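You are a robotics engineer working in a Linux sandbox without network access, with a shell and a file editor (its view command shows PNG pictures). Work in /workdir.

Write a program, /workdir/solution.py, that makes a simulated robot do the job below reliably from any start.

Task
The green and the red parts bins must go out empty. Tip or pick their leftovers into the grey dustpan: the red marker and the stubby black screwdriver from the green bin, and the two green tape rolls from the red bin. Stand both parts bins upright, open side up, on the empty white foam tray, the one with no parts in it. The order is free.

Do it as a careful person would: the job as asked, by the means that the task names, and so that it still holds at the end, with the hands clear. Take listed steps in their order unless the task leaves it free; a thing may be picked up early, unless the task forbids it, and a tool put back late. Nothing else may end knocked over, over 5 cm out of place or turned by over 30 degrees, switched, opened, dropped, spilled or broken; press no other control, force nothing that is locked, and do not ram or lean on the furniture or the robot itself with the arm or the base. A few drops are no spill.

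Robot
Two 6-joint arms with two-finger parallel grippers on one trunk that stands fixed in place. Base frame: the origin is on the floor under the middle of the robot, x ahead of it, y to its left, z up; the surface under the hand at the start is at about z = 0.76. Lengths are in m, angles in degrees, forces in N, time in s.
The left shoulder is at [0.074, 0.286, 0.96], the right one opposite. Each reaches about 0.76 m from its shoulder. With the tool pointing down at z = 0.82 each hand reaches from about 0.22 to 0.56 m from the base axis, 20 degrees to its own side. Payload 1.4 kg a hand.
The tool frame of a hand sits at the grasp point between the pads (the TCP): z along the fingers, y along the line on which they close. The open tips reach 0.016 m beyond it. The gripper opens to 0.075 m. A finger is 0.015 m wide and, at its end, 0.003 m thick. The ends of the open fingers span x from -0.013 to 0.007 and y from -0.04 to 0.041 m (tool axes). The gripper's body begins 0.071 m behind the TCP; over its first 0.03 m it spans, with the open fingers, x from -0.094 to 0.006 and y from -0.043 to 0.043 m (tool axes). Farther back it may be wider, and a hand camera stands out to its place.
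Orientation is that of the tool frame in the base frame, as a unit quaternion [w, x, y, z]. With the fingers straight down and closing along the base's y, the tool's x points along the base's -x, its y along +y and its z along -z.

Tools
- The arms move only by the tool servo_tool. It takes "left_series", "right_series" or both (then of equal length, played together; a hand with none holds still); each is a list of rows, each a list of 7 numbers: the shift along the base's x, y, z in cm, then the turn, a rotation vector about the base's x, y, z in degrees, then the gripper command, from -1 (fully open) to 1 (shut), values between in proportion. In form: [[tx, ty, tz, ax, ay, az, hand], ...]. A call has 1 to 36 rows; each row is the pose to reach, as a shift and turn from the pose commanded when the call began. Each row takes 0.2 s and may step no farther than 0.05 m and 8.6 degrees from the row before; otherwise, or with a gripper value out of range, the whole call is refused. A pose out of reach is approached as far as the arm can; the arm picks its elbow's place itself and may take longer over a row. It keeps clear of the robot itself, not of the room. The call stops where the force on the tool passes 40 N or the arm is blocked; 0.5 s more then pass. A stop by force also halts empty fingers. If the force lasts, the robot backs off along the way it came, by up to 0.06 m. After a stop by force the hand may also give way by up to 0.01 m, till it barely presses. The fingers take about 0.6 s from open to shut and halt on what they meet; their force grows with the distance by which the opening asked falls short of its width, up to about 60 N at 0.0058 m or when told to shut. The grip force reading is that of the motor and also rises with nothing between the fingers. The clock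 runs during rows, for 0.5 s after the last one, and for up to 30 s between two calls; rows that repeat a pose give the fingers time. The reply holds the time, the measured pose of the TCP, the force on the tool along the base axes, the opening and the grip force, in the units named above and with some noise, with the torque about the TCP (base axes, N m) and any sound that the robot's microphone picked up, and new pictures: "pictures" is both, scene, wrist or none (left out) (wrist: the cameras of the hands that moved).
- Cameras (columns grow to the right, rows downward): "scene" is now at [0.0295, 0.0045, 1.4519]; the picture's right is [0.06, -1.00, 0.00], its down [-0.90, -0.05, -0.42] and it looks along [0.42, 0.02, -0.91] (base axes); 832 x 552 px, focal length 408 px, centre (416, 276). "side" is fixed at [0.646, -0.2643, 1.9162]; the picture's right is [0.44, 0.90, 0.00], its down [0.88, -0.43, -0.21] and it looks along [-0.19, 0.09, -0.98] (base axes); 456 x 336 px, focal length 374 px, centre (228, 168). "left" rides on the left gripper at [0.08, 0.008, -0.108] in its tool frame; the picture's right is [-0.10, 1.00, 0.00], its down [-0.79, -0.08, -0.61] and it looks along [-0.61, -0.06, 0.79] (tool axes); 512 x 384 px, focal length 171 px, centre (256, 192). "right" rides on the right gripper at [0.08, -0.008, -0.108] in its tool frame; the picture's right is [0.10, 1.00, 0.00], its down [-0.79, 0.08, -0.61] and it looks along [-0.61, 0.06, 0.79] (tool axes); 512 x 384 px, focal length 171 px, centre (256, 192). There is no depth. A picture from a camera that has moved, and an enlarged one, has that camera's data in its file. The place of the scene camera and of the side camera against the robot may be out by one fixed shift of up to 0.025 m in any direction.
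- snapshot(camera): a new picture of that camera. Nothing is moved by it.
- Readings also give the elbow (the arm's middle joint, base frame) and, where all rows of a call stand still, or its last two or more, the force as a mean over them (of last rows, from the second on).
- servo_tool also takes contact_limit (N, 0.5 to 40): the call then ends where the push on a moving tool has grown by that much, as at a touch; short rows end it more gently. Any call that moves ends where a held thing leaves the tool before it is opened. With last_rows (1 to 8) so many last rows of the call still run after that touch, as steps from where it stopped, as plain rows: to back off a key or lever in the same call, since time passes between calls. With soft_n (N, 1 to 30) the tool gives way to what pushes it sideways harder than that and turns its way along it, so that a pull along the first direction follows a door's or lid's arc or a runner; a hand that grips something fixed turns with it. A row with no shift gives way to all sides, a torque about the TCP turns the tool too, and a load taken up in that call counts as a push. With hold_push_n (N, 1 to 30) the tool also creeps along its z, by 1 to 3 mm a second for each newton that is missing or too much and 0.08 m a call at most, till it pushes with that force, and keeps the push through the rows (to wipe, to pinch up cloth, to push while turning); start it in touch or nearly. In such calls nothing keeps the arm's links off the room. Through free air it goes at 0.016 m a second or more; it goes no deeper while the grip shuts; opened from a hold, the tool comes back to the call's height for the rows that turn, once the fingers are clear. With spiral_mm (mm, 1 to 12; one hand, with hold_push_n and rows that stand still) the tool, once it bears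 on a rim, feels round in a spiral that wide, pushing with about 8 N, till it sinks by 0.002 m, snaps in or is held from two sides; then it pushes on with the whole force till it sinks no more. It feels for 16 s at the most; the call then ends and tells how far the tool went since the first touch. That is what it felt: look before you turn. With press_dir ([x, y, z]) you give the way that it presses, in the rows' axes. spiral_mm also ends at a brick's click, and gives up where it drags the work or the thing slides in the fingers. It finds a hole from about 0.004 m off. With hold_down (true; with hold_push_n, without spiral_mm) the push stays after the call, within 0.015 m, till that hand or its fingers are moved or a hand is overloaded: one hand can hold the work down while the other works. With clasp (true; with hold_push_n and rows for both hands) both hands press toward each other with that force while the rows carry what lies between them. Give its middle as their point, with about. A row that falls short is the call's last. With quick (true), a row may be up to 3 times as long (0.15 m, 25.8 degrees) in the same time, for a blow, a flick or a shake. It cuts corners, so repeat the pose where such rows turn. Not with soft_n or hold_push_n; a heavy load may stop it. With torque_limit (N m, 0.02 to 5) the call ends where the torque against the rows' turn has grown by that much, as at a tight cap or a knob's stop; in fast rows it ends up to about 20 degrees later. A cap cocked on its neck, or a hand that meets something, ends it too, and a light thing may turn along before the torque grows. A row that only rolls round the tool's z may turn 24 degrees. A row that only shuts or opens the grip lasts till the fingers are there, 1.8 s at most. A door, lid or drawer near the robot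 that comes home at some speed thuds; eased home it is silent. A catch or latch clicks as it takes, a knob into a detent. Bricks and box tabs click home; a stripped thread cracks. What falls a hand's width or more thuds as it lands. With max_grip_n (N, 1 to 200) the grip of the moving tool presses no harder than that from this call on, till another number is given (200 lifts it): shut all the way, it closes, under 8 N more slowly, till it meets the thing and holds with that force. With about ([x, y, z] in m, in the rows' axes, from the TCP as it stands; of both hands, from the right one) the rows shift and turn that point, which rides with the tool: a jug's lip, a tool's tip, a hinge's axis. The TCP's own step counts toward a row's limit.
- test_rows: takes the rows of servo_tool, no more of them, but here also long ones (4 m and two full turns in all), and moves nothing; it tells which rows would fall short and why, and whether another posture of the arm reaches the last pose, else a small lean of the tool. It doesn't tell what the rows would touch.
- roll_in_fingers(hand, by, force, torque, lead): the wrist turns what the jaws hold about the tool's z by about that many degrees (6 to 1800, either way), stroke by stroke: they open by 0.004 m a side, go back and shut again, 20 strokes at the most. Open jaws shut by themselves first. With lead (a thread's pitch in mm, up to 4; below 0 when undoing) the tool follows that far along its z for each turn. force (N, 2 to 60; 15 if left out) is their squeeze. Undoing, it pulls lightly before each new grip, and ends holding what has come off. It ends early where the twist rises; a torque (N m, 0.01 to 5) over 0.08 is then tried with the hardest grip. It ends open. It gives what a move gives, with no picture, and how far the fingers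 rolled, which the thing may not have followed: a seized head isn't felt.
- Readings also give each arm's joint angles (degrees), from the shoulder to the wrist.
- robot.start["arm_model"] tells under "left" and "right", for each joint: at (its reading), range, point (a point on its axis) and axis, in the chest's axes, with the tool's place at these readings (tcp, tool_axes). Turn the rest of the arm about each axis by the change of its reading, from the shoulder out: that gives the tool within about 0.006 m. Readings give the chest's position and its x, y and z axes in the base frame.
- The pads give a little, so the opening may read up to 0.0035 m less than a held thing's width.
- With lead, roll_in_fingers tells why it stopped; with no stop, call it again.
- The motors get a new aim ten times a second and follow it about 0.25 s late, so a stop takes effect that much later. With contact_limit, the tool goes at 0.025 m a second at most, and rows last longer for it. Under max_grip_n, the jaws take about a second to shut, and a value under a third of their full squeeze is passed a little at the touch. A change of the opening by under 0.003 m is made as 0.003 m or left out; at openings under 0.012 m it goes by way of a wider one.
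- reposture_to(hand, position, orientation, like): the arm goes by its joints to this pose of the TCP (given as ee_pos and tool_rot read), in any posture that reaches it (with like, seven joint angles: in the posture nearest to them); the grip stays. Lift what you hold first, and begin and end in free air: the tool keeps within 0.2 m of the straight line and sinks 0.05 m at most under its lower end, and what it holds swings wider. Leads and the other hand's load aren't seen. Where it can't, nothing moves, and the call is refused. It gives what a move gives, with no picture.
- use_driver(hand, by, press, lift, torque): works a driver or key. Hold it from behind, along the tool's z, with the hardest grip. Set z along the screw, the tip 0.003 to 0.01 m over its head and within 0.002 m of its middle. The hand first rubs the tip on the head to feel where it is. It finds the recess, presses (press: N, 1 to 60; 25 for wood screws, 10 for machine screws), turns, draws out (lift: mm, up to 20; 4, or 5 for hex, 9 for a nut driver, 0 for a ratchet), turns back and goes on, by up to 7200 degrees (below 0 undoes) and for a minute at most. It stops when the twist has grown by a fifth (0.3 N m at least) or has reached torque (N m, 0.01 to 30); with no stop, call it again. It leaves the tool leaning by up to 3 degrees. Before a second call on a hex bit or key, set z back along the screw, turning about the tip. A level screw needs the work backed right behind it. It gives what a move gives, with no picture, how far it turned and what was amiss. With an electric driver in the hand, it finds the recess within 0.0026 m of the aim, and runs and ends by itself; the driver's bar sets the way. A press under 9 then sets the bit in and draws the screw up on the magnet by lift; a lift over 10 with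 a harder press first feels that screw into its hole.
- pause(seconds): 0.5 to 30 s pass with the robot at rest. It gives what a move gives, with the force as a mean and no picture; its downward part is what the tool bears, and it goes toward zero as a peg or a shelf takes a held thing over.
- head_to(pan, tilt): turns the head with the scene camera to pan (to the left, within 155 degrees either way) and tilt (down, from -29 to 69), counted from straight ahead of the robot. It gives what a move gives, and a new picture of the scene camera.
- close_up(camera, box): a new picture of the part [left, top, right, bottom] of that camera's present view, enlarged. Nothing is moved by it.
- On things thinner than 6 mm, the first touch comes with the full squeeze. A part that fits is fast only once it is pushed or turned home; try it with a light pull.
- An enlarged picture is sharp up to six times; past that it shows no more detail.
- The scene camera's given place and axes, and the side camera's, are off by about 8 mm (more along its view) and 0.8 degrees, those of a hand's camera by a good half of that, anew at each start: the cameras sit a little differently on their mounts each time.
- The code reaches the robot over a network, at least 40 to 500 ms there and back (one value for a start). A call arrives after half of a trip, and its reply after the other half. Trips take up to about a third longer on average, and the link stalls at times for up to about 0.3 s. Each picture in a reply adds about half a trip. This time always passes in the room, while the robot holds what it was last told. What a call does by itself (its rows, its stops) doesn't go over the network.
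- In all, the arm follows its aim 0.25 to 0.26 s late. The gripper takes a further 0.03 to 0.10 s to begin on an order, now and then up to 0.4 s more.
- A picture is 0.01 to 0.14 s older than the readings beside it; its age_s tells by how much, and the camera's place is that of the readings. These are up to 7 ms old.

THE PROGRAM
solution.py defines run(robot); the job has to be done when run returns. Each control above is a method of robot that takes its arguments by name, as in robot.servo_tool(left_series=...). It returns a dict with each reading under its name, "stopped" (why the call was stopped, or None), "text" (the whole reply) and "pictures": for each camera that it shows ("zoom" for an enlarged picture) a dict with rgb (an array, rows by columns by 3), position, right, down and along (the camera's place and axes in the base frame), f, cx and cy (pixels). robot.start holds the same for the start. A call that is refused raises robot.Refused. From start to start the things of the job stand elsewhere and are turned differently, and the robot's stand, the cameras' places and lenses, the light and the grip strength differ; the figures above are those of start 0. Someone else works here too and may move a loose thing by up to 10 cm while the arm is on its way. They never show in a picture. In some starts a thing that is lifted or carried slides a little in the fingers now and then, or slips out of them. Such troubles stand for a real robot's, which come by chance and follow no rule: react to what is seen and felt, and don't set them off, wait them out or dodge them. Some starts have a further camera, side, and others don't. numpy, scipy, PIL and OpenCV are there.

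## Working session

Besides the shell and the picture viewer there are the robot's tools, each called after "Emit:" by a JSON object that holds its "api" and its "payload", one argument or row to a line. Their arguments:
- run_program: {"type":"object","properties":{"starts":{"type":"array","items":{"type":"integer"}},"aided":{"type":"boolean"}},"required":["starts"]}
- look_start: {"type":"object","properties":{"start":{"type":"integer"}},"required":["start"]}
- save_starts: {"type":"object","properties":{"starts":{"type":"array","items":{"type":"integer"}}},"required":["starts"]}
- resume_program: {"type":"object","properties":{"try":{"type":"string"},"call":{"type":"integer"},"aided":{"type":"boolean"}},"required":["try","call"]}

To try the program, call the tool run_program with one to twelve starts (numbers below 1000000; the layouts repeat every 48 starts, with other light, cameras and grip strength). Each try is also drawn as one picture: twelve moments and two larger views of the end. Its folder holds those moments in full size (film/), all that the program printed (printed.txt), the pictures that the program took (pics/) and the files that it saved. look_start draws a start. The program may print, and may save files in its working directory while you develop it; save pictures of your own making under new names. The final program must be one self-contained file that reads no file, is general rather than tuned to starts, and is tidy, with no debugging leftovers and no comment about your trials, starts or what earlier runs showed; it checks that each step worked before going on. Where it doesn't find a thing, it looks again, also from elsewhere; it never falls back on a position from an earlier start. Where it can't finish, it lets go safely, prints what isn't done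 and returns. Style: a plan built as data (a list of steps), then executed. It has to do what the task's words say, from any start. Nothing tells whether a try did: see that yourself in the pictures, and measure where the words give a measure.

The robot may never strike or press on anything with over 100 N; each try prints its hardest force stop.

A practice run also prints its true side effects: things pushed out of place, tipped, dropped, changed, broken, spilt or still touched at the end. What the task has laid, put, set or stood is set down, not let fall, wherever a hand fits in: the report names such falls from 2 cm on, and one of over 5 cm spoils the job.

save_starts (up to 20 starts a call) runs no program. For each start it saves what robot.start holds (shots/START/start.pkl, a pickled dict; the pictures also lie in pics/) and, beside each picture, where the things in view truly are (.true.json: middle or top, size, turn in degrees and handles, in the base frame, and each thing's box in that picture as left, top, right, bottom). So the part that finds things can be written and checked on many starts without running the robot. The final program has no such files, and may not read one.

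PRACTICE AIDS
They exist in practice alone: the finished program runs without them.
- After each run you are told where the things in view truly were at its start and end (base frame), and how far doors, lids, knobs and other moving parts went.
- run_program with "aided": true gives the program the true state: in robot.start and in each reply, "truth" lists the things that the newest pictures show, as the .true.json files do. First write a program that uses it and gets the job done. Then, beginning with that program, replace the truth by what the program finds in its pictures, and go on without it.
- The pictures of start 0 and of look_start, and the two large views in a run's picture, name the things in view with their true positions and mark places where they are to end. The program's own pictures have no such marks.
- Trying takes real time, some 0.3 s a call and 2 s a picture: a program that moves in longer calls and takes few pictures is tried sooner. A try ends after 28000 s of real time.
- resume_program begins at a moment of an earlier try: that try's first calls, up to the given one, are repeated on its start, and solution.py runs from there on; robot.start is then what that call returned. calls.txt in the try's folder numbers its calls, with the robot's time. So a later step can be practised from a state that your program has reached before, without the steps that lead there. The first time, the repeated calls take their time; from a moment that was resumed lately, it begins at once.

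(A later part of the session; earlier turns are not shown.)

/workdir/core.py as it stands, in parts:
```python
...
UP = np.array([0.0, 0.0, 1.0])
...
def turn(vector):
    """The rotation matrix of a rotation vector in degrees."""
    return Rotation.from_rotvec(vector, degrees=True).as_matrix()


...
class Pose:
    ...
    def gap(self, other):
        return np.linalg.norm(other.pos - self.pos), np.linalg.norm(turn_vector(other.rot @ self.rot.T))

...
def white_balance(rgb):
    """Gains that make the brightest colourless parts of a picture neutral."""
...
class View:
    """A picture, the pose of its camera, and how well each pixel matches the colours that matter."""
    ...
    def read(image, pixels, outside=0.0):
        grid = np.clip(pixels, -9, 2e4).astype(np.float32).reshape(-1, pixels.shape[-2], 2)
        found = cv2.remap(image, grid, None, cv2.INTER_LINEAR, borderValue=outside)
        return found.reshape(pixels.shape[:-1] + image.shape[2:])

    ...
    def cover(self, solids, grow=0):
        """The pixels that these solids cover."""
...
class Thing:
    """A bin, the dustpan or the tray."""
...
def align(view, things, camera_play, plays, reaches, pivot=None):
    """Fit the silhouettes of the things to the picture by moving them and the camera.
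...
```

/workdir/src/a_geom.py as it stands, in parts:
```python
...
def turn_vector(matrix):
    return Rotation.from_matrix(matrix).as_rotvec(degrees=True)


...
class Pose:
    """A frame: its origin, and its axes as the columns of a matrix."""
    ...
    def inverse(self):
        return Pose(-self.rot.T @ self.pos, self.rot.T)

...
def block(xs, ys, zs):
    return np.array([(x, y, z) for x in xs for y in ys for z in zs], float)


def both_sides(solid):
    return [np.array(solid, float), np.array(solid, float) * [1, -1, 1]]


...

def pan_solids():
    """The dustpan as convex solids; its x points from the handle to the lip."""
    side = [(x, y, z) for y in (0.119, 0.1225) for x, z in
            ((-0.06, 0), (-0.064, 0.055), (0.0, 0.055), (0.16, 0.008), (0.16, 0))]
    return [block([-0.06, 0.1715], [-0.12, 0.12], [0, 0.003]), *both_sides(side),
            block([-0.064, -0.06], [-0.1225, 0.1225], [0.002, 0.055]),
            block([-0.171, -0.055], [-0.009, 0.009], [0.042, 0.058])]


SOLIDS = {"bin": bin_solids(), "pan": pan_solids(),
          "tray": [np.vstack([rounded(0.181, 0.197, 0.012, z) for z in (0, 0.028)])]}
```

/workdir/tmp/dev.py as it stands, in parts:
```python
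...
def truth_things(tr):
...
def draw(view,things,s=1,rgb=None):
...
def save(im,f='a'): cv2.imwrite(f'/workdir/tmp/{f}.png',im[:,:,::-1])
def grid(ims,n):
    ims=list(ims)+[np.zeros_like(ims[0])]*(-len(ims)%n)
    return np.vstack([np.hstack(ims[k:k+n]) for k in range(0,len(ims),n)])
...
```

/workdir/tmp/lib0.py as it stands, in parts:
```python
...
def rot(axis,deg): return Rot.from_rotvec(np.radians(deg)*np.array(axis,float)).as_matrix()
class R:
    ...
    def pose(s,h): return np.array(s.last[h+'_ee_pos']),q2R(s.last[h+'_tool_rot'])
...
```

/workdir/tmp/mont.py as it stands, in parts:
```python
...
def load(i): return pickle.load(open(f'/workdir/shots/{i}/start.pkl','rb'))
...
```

```bash
cd /workdir; python3 - <<'E'
import re
s=open('src/a_geom.py').read()
a=s.index('def pan_solids'); b=s.index('SOLIDS =')
s=s[:a]+'''def pan_solids():
    """The dustpan as convex solids; its x points from the handle to the lip."""
    side = [(x, y, z) for y in (0.119, 0.1225) for x, z in ((-0.043, 0), (-0.043, 0.049), (0.007, 0.049), (0.161, 0))]
    return [block([-0.043, 0.1715], [-0.1205, 0.1205], [0, 0.002]), *both_sides(side),
            block([-0.043, -0.04], [-0.1225, 0.1225], [0, 0.049]),
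            block([-0.167, -0.04], [-0.008, 0.008], [0.042, 0.058])]


'''+s[b:]
open('src/a_geom.py','w').write(s)
E
cat src/[a-y]_*.py > core.py; cd tmp; cat > t4.py <<'E'
from dev import *
from scipy.optimize import least_squares
def q2R(q): return Rotation.from_quat([*q[1:],q[0]]).as_matrix()
views=[]
for i in range(30):
    s=pickle.load(open(f'/workdir/shots/{i}/start.pkl','rb'))
    for h in('left','right'):
        p=s['pictures'][h]; v=View(p,white_balance(p['rgb']))
        v.pose=Pose(s[h+'_ee_pos'],q2R(s[h+'_tool_rot'])).inverse()@v.pose
        v.hidden[245:]=1; v.h=h
        views.append(v)
for h in('left','right'): print(np.mean([v.pose.pos for v in views if v.h==h],0)*1000,np.std([v.pose.pos for v in views if v.h==h],0)*1000,'\n',Rotation.from_matrix([v.pose.rot for v in views if v.h==h]).mean().as_rotvec(degrees=True))
def setm(m):
    x1,x2,t1,t2=m
    f=[(0.006,.0375,.016),(x1,.0375,.016),(0.006,.0375+t1,.016),(x1,.0375+t1,.016),(0.006,.0375,-.03),(x2,.0375,-.03),(0.006,.0375+t2,-.03)]
    SOLIDS['f']=both_sides(f)
def fit(m,reach):
    setm(m); out=[];ms=[]
    for v in views:
        t=Thing('f','f','black',Pose()); v.p0=getattr(v,'p0',v.pose); v.pose=v.p0
        align(v,[t],[.005]*3+[.45]*3,[[0]*6],reach,pivot=v.pose.pos)
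        out.append(v.pose.pos-v.p0.pos); ms.append(t.match)
    return np.array(out),np.array(ms)
for m in ([-.007,-.045,.001,.014],[-.007,-.052,.001,.014],[-.005,-.045,.001,.013],[-.005,-.040,.001,.014],[-.007,-.040,.001,.016]):
    o,ms=fit(m,[14,10,7,5,3,3])
    print(m,np.median(o[::2],0)*1000,np.median(o[1::2],0)*1000,o.std(0)*1000,np.percentile(ms,[0,10,50]))
o,ms=fit([-.007,-.045,.001,.014],[14,10,7,5,3,3])
save(grid([draw(v,[Thing('f','f','black',Pose())],3)[450:780,480:1080] for v in views[:12]],3))
E
python3 t4.py
```

```text
[  79.849    7.832 -107.845] [0.306 0.281 0.28 ] 
 [-28.43  -31.37   91.736]
[  79.819   -7.728 -107.554] [0.502 0.327 0.24 ] 
 [-30.552 -27.717  81.111]
[-0.007, -0.045, 0.001, 0.014] [-1.479 -1.174  1.577] [ 0.576 -0.117  1.24 ] [3.816 2.751 3.689] [0.54  0.6   0.667]
[-0.007, -0.052, 0.001, 0.014] [-1.597 -1.142  2.467] [ 0.049 -0.152  2.449] [3.726 2.74  3.407] [0.507 0.566 0.651]
[-0.005, -0.045, 0.001, 0.013] [-1.833 -1.224  0.434] [ 0.462 -0.116  0.145] [3.779 2.743 3.738] [0.5   0.608 0.672]
[-0.005, -0.04, 0.001, 0.014] [-0.9   -1.215 -0.168] [ 1.389 -0.041 -0.567] [3.838 2.771 3.876] [0.507 0.584 0.659]
[-0.007, -0.04, 0.001, 0.016] [-0.068 -1.134  1.203] [ 1.971 -0.15   0.676] [3.854 2.78  3.821] [0.5   0.581 0.669]
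```

View /workdir/tmp/a.png

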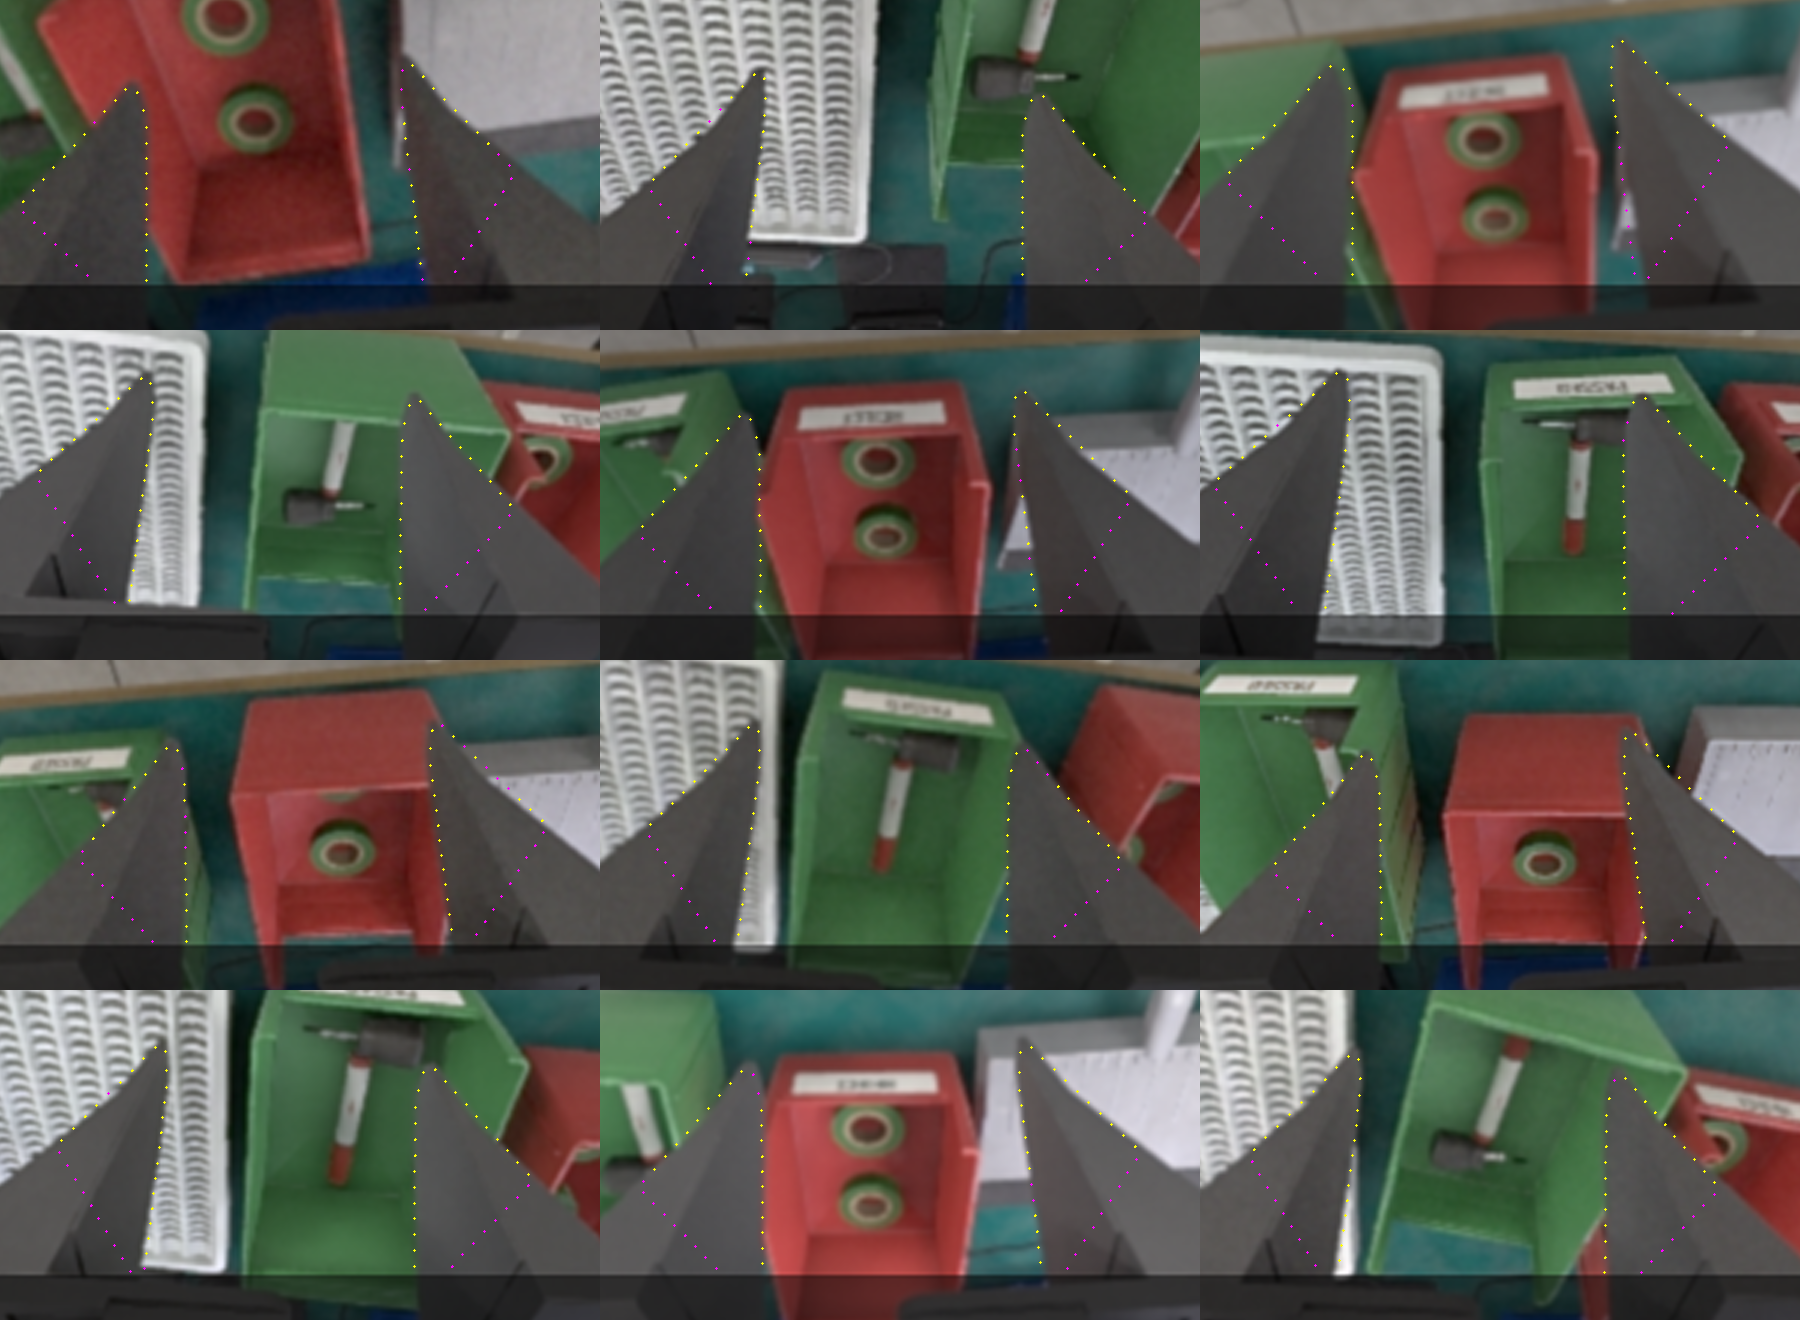

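```bash
cd /workdir
cat >> src/a_geom.py <<'E'
SOLIDS["fingertips"] = both_sides([(0.006, 0.0375, 0.016), (-0.006, 0.0375, 0.016), (0.006, 0.0385, 0.016),
                                   (-0.006, 0.0385, 0.016), (0.006, 0.0375, -0.03), (-0.044, 0.0375, -0.03),
                                   (0.006, 0.0515, -0.03)])

# Cuts through a finger: place along the tool's z, far end along its x, thickness.
FINGER = [(0.016, -0.007, 0.002), (-0.01, -0.03, 0.009), (-0.033, -0.058, 0.016), (-0.045, -0.094, 0.025),
          (-0.071, -0.094, 0.025)]


def gripper_solids(opening):
    """The fingers and the body of a gripper in its tool frame."""
    cuts = [block([0.007, far], [opening / 2, opening / 2 + thick], [z]) for z, far, thick in FINGER]
    fingers = [solid for pair in zip(cuts, cuts[1:]) for solid in both_sides(np.vstack(pair))]
    return fingers + [block([-0.094, 0.006], [-0.045, 0.045], [-0.056, -0.085]),
                      block([-0.078, -0.013], [-0.03, 0.03], [-0.085, -0.2])]
E
cat src/[a-y]_*.py > core.py; cd tmp; cat > t5.py <<'E'
from dev import *
def q2R(q): return Rotation.from_quat([*q[1:],q[0]]).as_matrix()
ims=[]; data=[]
for n in (1,3,5,8,11,14,16,18):
    L=pickle.load(open(f'/workdir/runs/006_start{n}/log.pkl','rb')); s=L[0]['reply']
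    T=list(truth_things(L[2]['reply']['truth']).values())
    mount={};G={}
    for h in('left','right'):
        p=s['pictures'][h]; G[h]=white_balance(p['rgb']); v=View(p,G[h])
        v.pose=Pose(s[h+'_ee_pos'],q2R(s[h+'_tool_rot'])).inverse()@v.pose; v.hidden[245:]=1
        align(v,[Thing('f','fingertips','black',Pose())],[.005]*3+[.45]*3,[[0]*6],[14,10,7,5,3,3]); mount[h]=v.pose
    for h in('left','right'):
      for e in L:
        x=e['reply']
        if h not in x.get('pictures',{}): continue
        v=View(x['pictures'][h],G[h]); tool=Pose(x[h+'_ee_pos'],q2R(x[h+'_tool_rot']))
        v.pose=mount[h]; v.hidden=v.cover(gripper_solids(x[h+'_width']),3)
        v.pose=tool@mount[h]
        align(v,T,[.01]*3+[3]*3,[[0]*6]*4,[30,24,18,12,8,5,3,3,3],pivot=tool.pos)
        tt=v.pose@mount[h].inverse()
        dp=(tt.pos-tool.pos)*1000; dr=turn_vector(tt.rot@tool.rot.T)
        data.append((n,h,x[h+'_joint angles'],tool.pos,tool.rot,tt.pos,tt.rot,[t.match for t in T],[t.seen for t in T]))
        if n in(1,8,16): print(n,h[0],np.round(x[h+'_joint angles']).astype(int)[[0,1,3,4,5,6]],dp.round(1),dr.round(1),' '.join(f'{t.name[0]}{t.match:.1f}/{t.seen}' for t in T))
        if n==8: ims.append(draw(v,T)[:300])
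save(grid(ims,4)); pickle.dump(data,open('handerr.pkl','wb'))
E
python3 t5.py
```

```text
1 l [41 12 84 84 90 41] [ 5.8  4.5 -1.5] [ 1.5  1.1 -1. ] p0.8/60 g0.9/30 r0.8/37
1 l [-2 35 64 70 90 -1] [ 1.6  3.6 -7.8] [-0.2  0.3 -0.6] p0.9/163 g0.3/13 r1.0/114
1 l [23 26 73 68 96 23] [ 3.2  6.9 -4.5] [ 0.6  1.  -1. ] p0.8/164 g0.7/68 r0.9/110
1 l [29 47 46 82 93 29] [ 4.3  7.3 -3. ] [ 0.9  0.8 -0.8] p0.9/138 g1.0/90 r0.5/90
1 l [ 32  49  43  83  89 -17] [ 1.6  4.9 -8.4] [-0.7 -1.2 -0.6] p0.7/63 g0.8/39 r1.0/153
1 l [ 24  32  73  48 101  21] [ 2.4  2.  -7.4] [ 1.   0.4 -0.5] p0.7/77 g0.9/37 r1.0/86
1 l [40 30 69 56 95 10] [ 3.   7.8 -5.1] [ 0.7  0.1 -1. ] p1.0/20 g0.6/72 r0.9/98
1 r [24  4 92 83 90 24] [-2.1  6.5  3.1] [ 0.1 -1.9  1.5] p0.8/68 g1.0/54 r1.0/30
1 r [-22  26  78  66  86 -21] [-8.8 -7.3  9.6] [-1.6 -1.9  1.4] p0.0/0 g0.9/77 r1.0/13
1 r [21 15 87 64 95 20] [-4.7  4.2  5.9] [-0.4 -2.   1.4] p1.0/31 g0.9/112 r1.0/63
1 r [19 18 91 42 99 17] [-3.   4.5  6.2] [-0.5 -1.8  1.4] p0.0/0 g1.0/105 r1.0/37
1 r [ 43  32  66  58 110  38] [-7.4  8.5  5.9] [-0.9 -1.7  0.9] p0.9/71 g0.8/101 r0.9/120
8 l [44 17 77 86 90 44] [ 4.3  9.8 -0.2] [ 2.9  0.5 -3.5] p0.8/85 g1.0/32 r0.9/31
8 l [ 5 35 63 71 91  5] [ 0.6  4.9 -4.7] [ 1.6  1.8 -3.2] p0.9/162 g0.9/20 r0.7/72
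8 l [26 41 48 77 96 25] [ 0.6  8.3 -2.7] [ 2.9  1.4 -3.1] p0.9/179 g1.0/64 r0.9/98
8 l [35 47 46 83 93 35] [ 2.   9.1 -1.6] [ 2.9  1.  -3.4] p0.8/166 g0.9/81 r0.8/54
8 l [ 38  49  44  82  89 -11] [ 5.7  5.2 -2.9] [ 3.9  0.6 -2.8] p0.9/82 g0.5/13 r0.9/103
8 l [ 26  48  46  59 103  23] [ 0.7  2.  -5.5] [ 3.5  1.4 -2.5] p0.7/77 g1.0/32 r1.0/88
8 l [47 45 46 64 98 16] [ 1.2  8.1 -6.2] [ 4.3 -0.2 -2.3] p1.0/11 g0.9/85 r1.0/108
8 r [12  8 88 84 90 12] [-2.6  3.9  3.2] [ 0.1  0.8 -6.7] p0.9/67 g0.8/47 r1.0/40
8 r [-22  26  78  66  86 -21] [-4.7 -0.6  4.9] [ 1.9 -0.1 -6. ] p0.0/0 g1.0/90 r1.0/16
8 r [ 9 18 82 65 92  9] [-2.3 -0.2 -0.3] [ 1.9  0.9 -5.9] p0.9/24 g1.0/107 r1.0/68
8 r [ 9 22 87 41 94  8] [-0.4  1.6 -0.8] [ 3.3  0.7 -4.9] p0.0/0 g0.9/96 r1.0/36
8 r [ 34  36  60  58 106  30] [-1.3  0.4 -0.9] [ 1.7  0.9 -5.8] p1.0/31 g1.0/88 r1.0/130
16 l [42 12 83 85 90 41] [ 0.7 -3.3  3.5] [ 0.8 -2.4  1. ] p0.8/96 g1.0/33 r1.0/40 t1.0/55
16 l [-2 22 84 64 90 -1] [-2.2  3.3  2.8] [ 0.4 -1.8  0.8] p0.9/165 g1.0/18 r1.0/99 t0.0/0
16 l [26 15 88 64 96 25] [-1.1 -0.1  4.6] [ 0.6 -1.8  1.1] p0.9/169 g1.0/71 r1.0/110 t1.0/24
16 l [30 44 49 82 93 30] [ 0.8 -0.5  3.5] [ 0.7 -1.9  0.9] p0.8/111 g0.8/76 r0.8/133 t1.0/26
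16 l [ 32  48  43  84  89 -18] [-1.1 -0.2  3.8] [ 1.  -2.   1.2] p1.0/57 g0.9/34 r1.0/118 t0.6/26
16 l [ 27  21  88  44 103  23] [ 0.6 -3.1  3.2] [ 0.1 -1.5  0.8] p0.7/83 g1.0/39 r1.0/96 t1.0/8
16 l [42 34 63 58 95 11] [-4.2  0.   2.7] [ 0.4 -1.9  1.5] p1.0/10 g0.8/72 r1.0/94 t1.0/65
16 r [13 10 86 84 90 13] [ 0.7 -4.4  3.6] [ 0.3  2.3 -1.3] p0.6/25 g1.0/54 r0.8/60 t1.0/101
16 r [-22  26  78  66  86 -21] [-0.7  1.  -0.2] [ 2.4  1.9 -1.4] p0.0/0 g0.9/74 r1.0/6 t1.0/165
16 r [18 15 87 64 94 17] [-1.5 -2.1  0.4] [ 0.1  2.6 -1.1] p1.0/10 g0.8/123 r0.8/68 t1.0/94
16 r [17 19 90 41 98 15] [-5.1  0.7 -4.8] [ 0.5  1.7 -1.3] p0.0/0 g0.9/124 r1.0/32 t1.0/77
16 r [ 47  24  79  55 111  43] [ 1.3 -4.6 -1.2] [-1.7  2.9 -1.7] p1.0/52 g0.8/115 r0.7/160 t0.7/30
```

View /workdir/tmp/a.png

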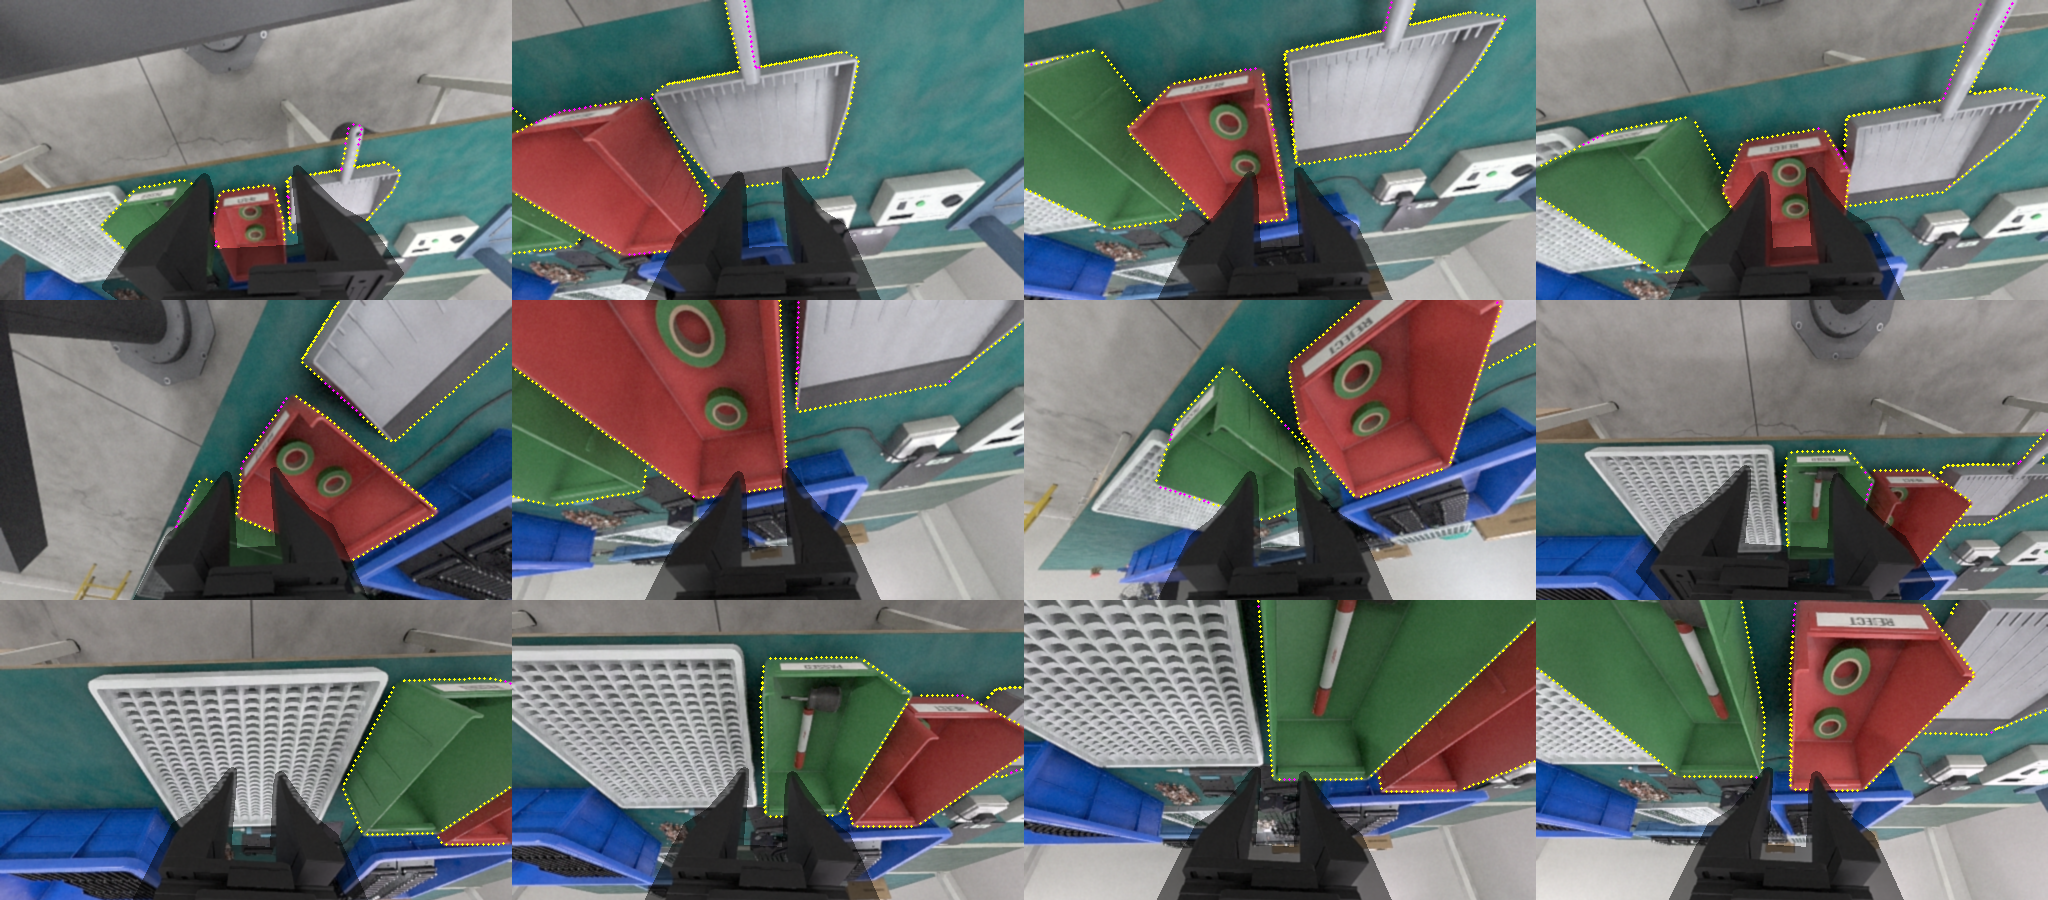

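```bash
cd /workdir; cat > src/c_kin.py <<'E'


# ---------------------------------------------------------------- the arms' kinematics

SIDE = {"left": 1, "right": -1}
UPPER_ARM, FOREARM, FOREARM_BEND, WRIST_LINK = 0.264, 0.2522, np.radians(13.76), 0.074
WRIST_TO_TCP = np.array([0.044, 0.0, 0.1663])


def arm_base(hand):
    return np.array([0.06, 0.3 * SIDE[hand], 0.9602])


def joints_for(hand, pos, rot):
    """Joint angles (degrees, both arms counted alike) for tool poses, and the slack left in the arm's stretch."""
    tx, tz = rot[..., :, 0], rot[..., :, 2]
    wrist = pos - rot @ WRIST_TO_TCP - arm_base(hand)
    swing = np.arctan2(wrist[..., 1], wrist[..., 0])
    c, s = np.cos(swing), np.sin(swing)
    pitch = np.arctan2(-tz[..., 2], tz[..., 0] * c + tz[..., 1] * s)
    out = np.hypot(wrist[..., 0], wrist[..., 1]) - 0.02 - WRIST_LINK * np.cos(pitch)
    high = wrist[..., 2] + WRIST_LINK * np.sin(pitch)
    span = np.hypot(out, high)
    bend = np.arccos(np.clip((span ** 2 - UPPER_ARM ** 2 - FOREARM ** 2) / (2 * UPPER_ARM * FOREARM), -1, 1))
    shoulder = np.arctan2(out, high) - np.arctan2(FOREARM * np.sin(bend), UPPER_ARM + FOREARM * np.cos(bend))
    elbow = bend + FOREARM_BEND
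    level = np.stack([-np.sin(pitch) * c, -np.sin(pitch) * s, -np.cos(pitch)], -1)
    roll = np.arctan2(np.sum(np.cross(level, tx) * tz, -1), np.sum(level * tx, -1))
    aside = np.arcsin(np.clip(tz[..., 1] * c - tz[..., 0] * s, -1, 1))
    angles = np.stack([swing, shoulder, elbow, pitch - shoulder - elbow + np.pi / 2, aside, roll], -1)
    return np.degrees(angles), UPPER_ARM + FOREARM - span


def pose_for(hand, angles):
    swing, shoulder, elbow, flex, aside, roll = np.radians(angles)
    pitch, fore = shoulder + elbow + flex - np.pi / 2, shoulder + elbow - FOREARM_BEND
    out = 0.02 + UPPER_ARM * np.sin(shoulder) + FOREARM * np.sin(fore) + WRIST_LINK * np.cos(pitch)
    high = UPPER_ARM * np.cos(shoulder) + FOREARM * np.cos(fore) - WRIST_LINK * np.sin(pitch)
    rot = Rotation.from_euler("ZYZY", [swing, pitch, aside, np.pi / 2]).as_matrix() @ turn(UP * np.degrees(roll))
    return Pose(arm_base(hand) + [out * np.cos(swing), out * np.sin(swing), high] + rot @ WRIST_TO_TCP, rot)


def reach_margin(hand, pos, rot):
    """How well within the arm's reach tool poses lie: 0 at its limit, 1 when at ease."""
    angles, slack = joints_for(hand, pos, rot)
    return np.min([slack / 0.03, (88 - abs(angles[..., 3])) / 12, (118 - abs(angles[..., 5])) / 15,
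                   (70 - abs(angles[..., 4])) / 15, (150 - angles[..., 2]) / 15, (angles[..., 1] + 40) / 15], axis=0)
E
cat src/[a-y]_*.py > core.py; cd tmp; cat > t6.py <<'E'
from dev import *
D=pickle.load(open('handerr.pkl','rb'))
d=D[3]; q=joints_for(d[1],d[3],d[4])[0]; print(q,d[2],pose_for(d[1],q).gap(Pose(d[3],d[4])))
def feats(h,p,R,kind):
    q=joints_for(h,p,R)[0]; p0=pose_for(h,q); J=[]
    for j in range(6):
        p1=pose_for(h,q+np.eye(6)[j]*.01); J.append(np.r_[(p1.pos-p0.pos)*1000,turn_vector(p1.rot@p0.rot.T)]*100)
    J=np.array(J).T; Z=np.zeros((3,3)); T=np.block([[R*5,Z],[Z,R*2]]); B=np.diag([5,5,5,2,2,2.])
    Jr=J.copy(); Jr[:3]=0
    return {'base':B,'tool':T,'joint':J*1.5,'joint+tool':np.c_[J*1.5,T],'jointrot+base':np.c_[Jr*1.5,B[:,:3]],'all':np.c_[J*[.3,.5,.5,1,1,2],T,B*.5],'j+t+b':np.c_[J*1.5,T,B[:,:3]],'t+b':np.c_[T,B]}[kind]
for kind in('base','tool','joint','joint+tool','jointrot+base','all','j+t+b','t+b'):
    E=[]
    for n in set(d[0] for d in D):
        for h in('left','right'):
            S=[d for d in D if d[0]==n and d[1]==h]
            F=[feats(h,d[3],d[4],kind) for d in S]; Y=[np.r_[(d[5]-d[3])*1000,turn_vector(d[6]@d[4].T)] for d in S]
            w=1/np.array([2,2,2,.5,.5,.5])
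            for i in range(len(S)):
                A=np.vstack([f*w[:,None] for k,f in enumerate(F) if k!=i]); y=np.concatenate([v*w for k,v in enumerate(Y) if k!=i])
                c=np.linalg.solve(A.T@A+np.eye(A.shape[1]),A.T@y); E.append(Y[i]-F[i]@c)
    print(kind,np.sqrt(np.mean(np.square(E),0)),np.median(np.abs(E),0))
print(np.sqrt(np.mean([np.square(np.r_[(d[5]-d[3])*1000,turn_vector(d[6]@d[4].T)]) for d in D],0)))
E
python3 t6.py
```

```text
Traceback (most recent call last):
  File "/workdir/tmp/t6.py", line 3, in <module>
    d=D[3]; q=joints_for(d[1],d[3],d[4])[0]; print(q,d[2],pose_for(d[1],q).gap(Pose(d[3],d[4])))
                                                          ~~~~~~~~^^^^^^^^
  File "/workdir/core.py", line 333, in pose_for
    rot = Rotation.from_euler("ZYZY", [swing, pitch, aside, np.pi / 2]).as_matrix() @ turn(UP * np.degrees(roll))
          ~~~~~~~~~~~~~~~~~~~^^^^^^^^^^^^^^^^^^^^^^^^^^^^^^^^^^^^^^^^^^
  File "scipy/spatial/transform/_rotation.pyx", line 1413, in scipy.spatial.transform._rotation.Rotation.from_euler
ValueError: Expected axis specification to be a non-empty string of upto 3 characters, got ZYZY
```

```bash
cd /workdir; python3 - <<'E'
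s=open('src/c_kin.py').read()
s=s.replace('''    rot = Rotation.from_euler("ZYZY", [swing, pitch, aside, np.pi / 2]).as_matrix() @ turn(UP * np.degrees(roll))
''','''    rot = (Rotation.from_euler("ZYZ", [swing, pitch, aside]) * Rotation.from_euler("YZ", [np.pi / 2, roll])).as_matrix()
''')
open('src/c_kin.py','w').write(s)
E
cat src/[a-y]_*.py > core.py; cd tmp; python3 t6.py
```

```text
[-29.259  46.734  46.59   81.62    2.938 -28.785] [29.2, 46.7, 0.0, 46.5, 81.7, 92.9, 28.8] (np.float64(1.1443916996305594e-16), np.float64(6.669564260771473e-15))
base [2.541 3.373 2.313 0.923 0.561 0.444] [1.566 2.207 1.563 0.365 0.356 0.276]
tool [2.707 3.461 2.283 0.899 0.589 0.371] [1.599 2.301 1.529 0.421 0.358 0.274]
joint [3.103 3.623 2.336 0.614 0.566 0.363] [1.626 2.162 1.627 0.285 0.341 0.246]
joint+tool [2.68  3.084 2.081 0.65  0.555 0.367] [1.663 1.948 1.231 0.358 0.301 0.259]
jointrot+base [2.541 3.373 2.313 0.665 0.522 0.371] [1.566 2.207 1.563 0.381 0.329 0.265]
all [2.469 2.942 1.937 0.585 0.513 0.367] [1.101 1.857 1.228 0.317 0.283 0.264]
j+t+b [2.525 2.759 2.008 0.644 0.548 0.369] [1.635 1.84  1.307 0.359 0.309 0.248]
t+b [2.623 3.441 2.111 0.857 0.542 0.384] [1.501 2.444 1.322 0.489 0.297 0.26 ]
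[3.278 4.117 3.762 1.449 1.483 2.175]
```

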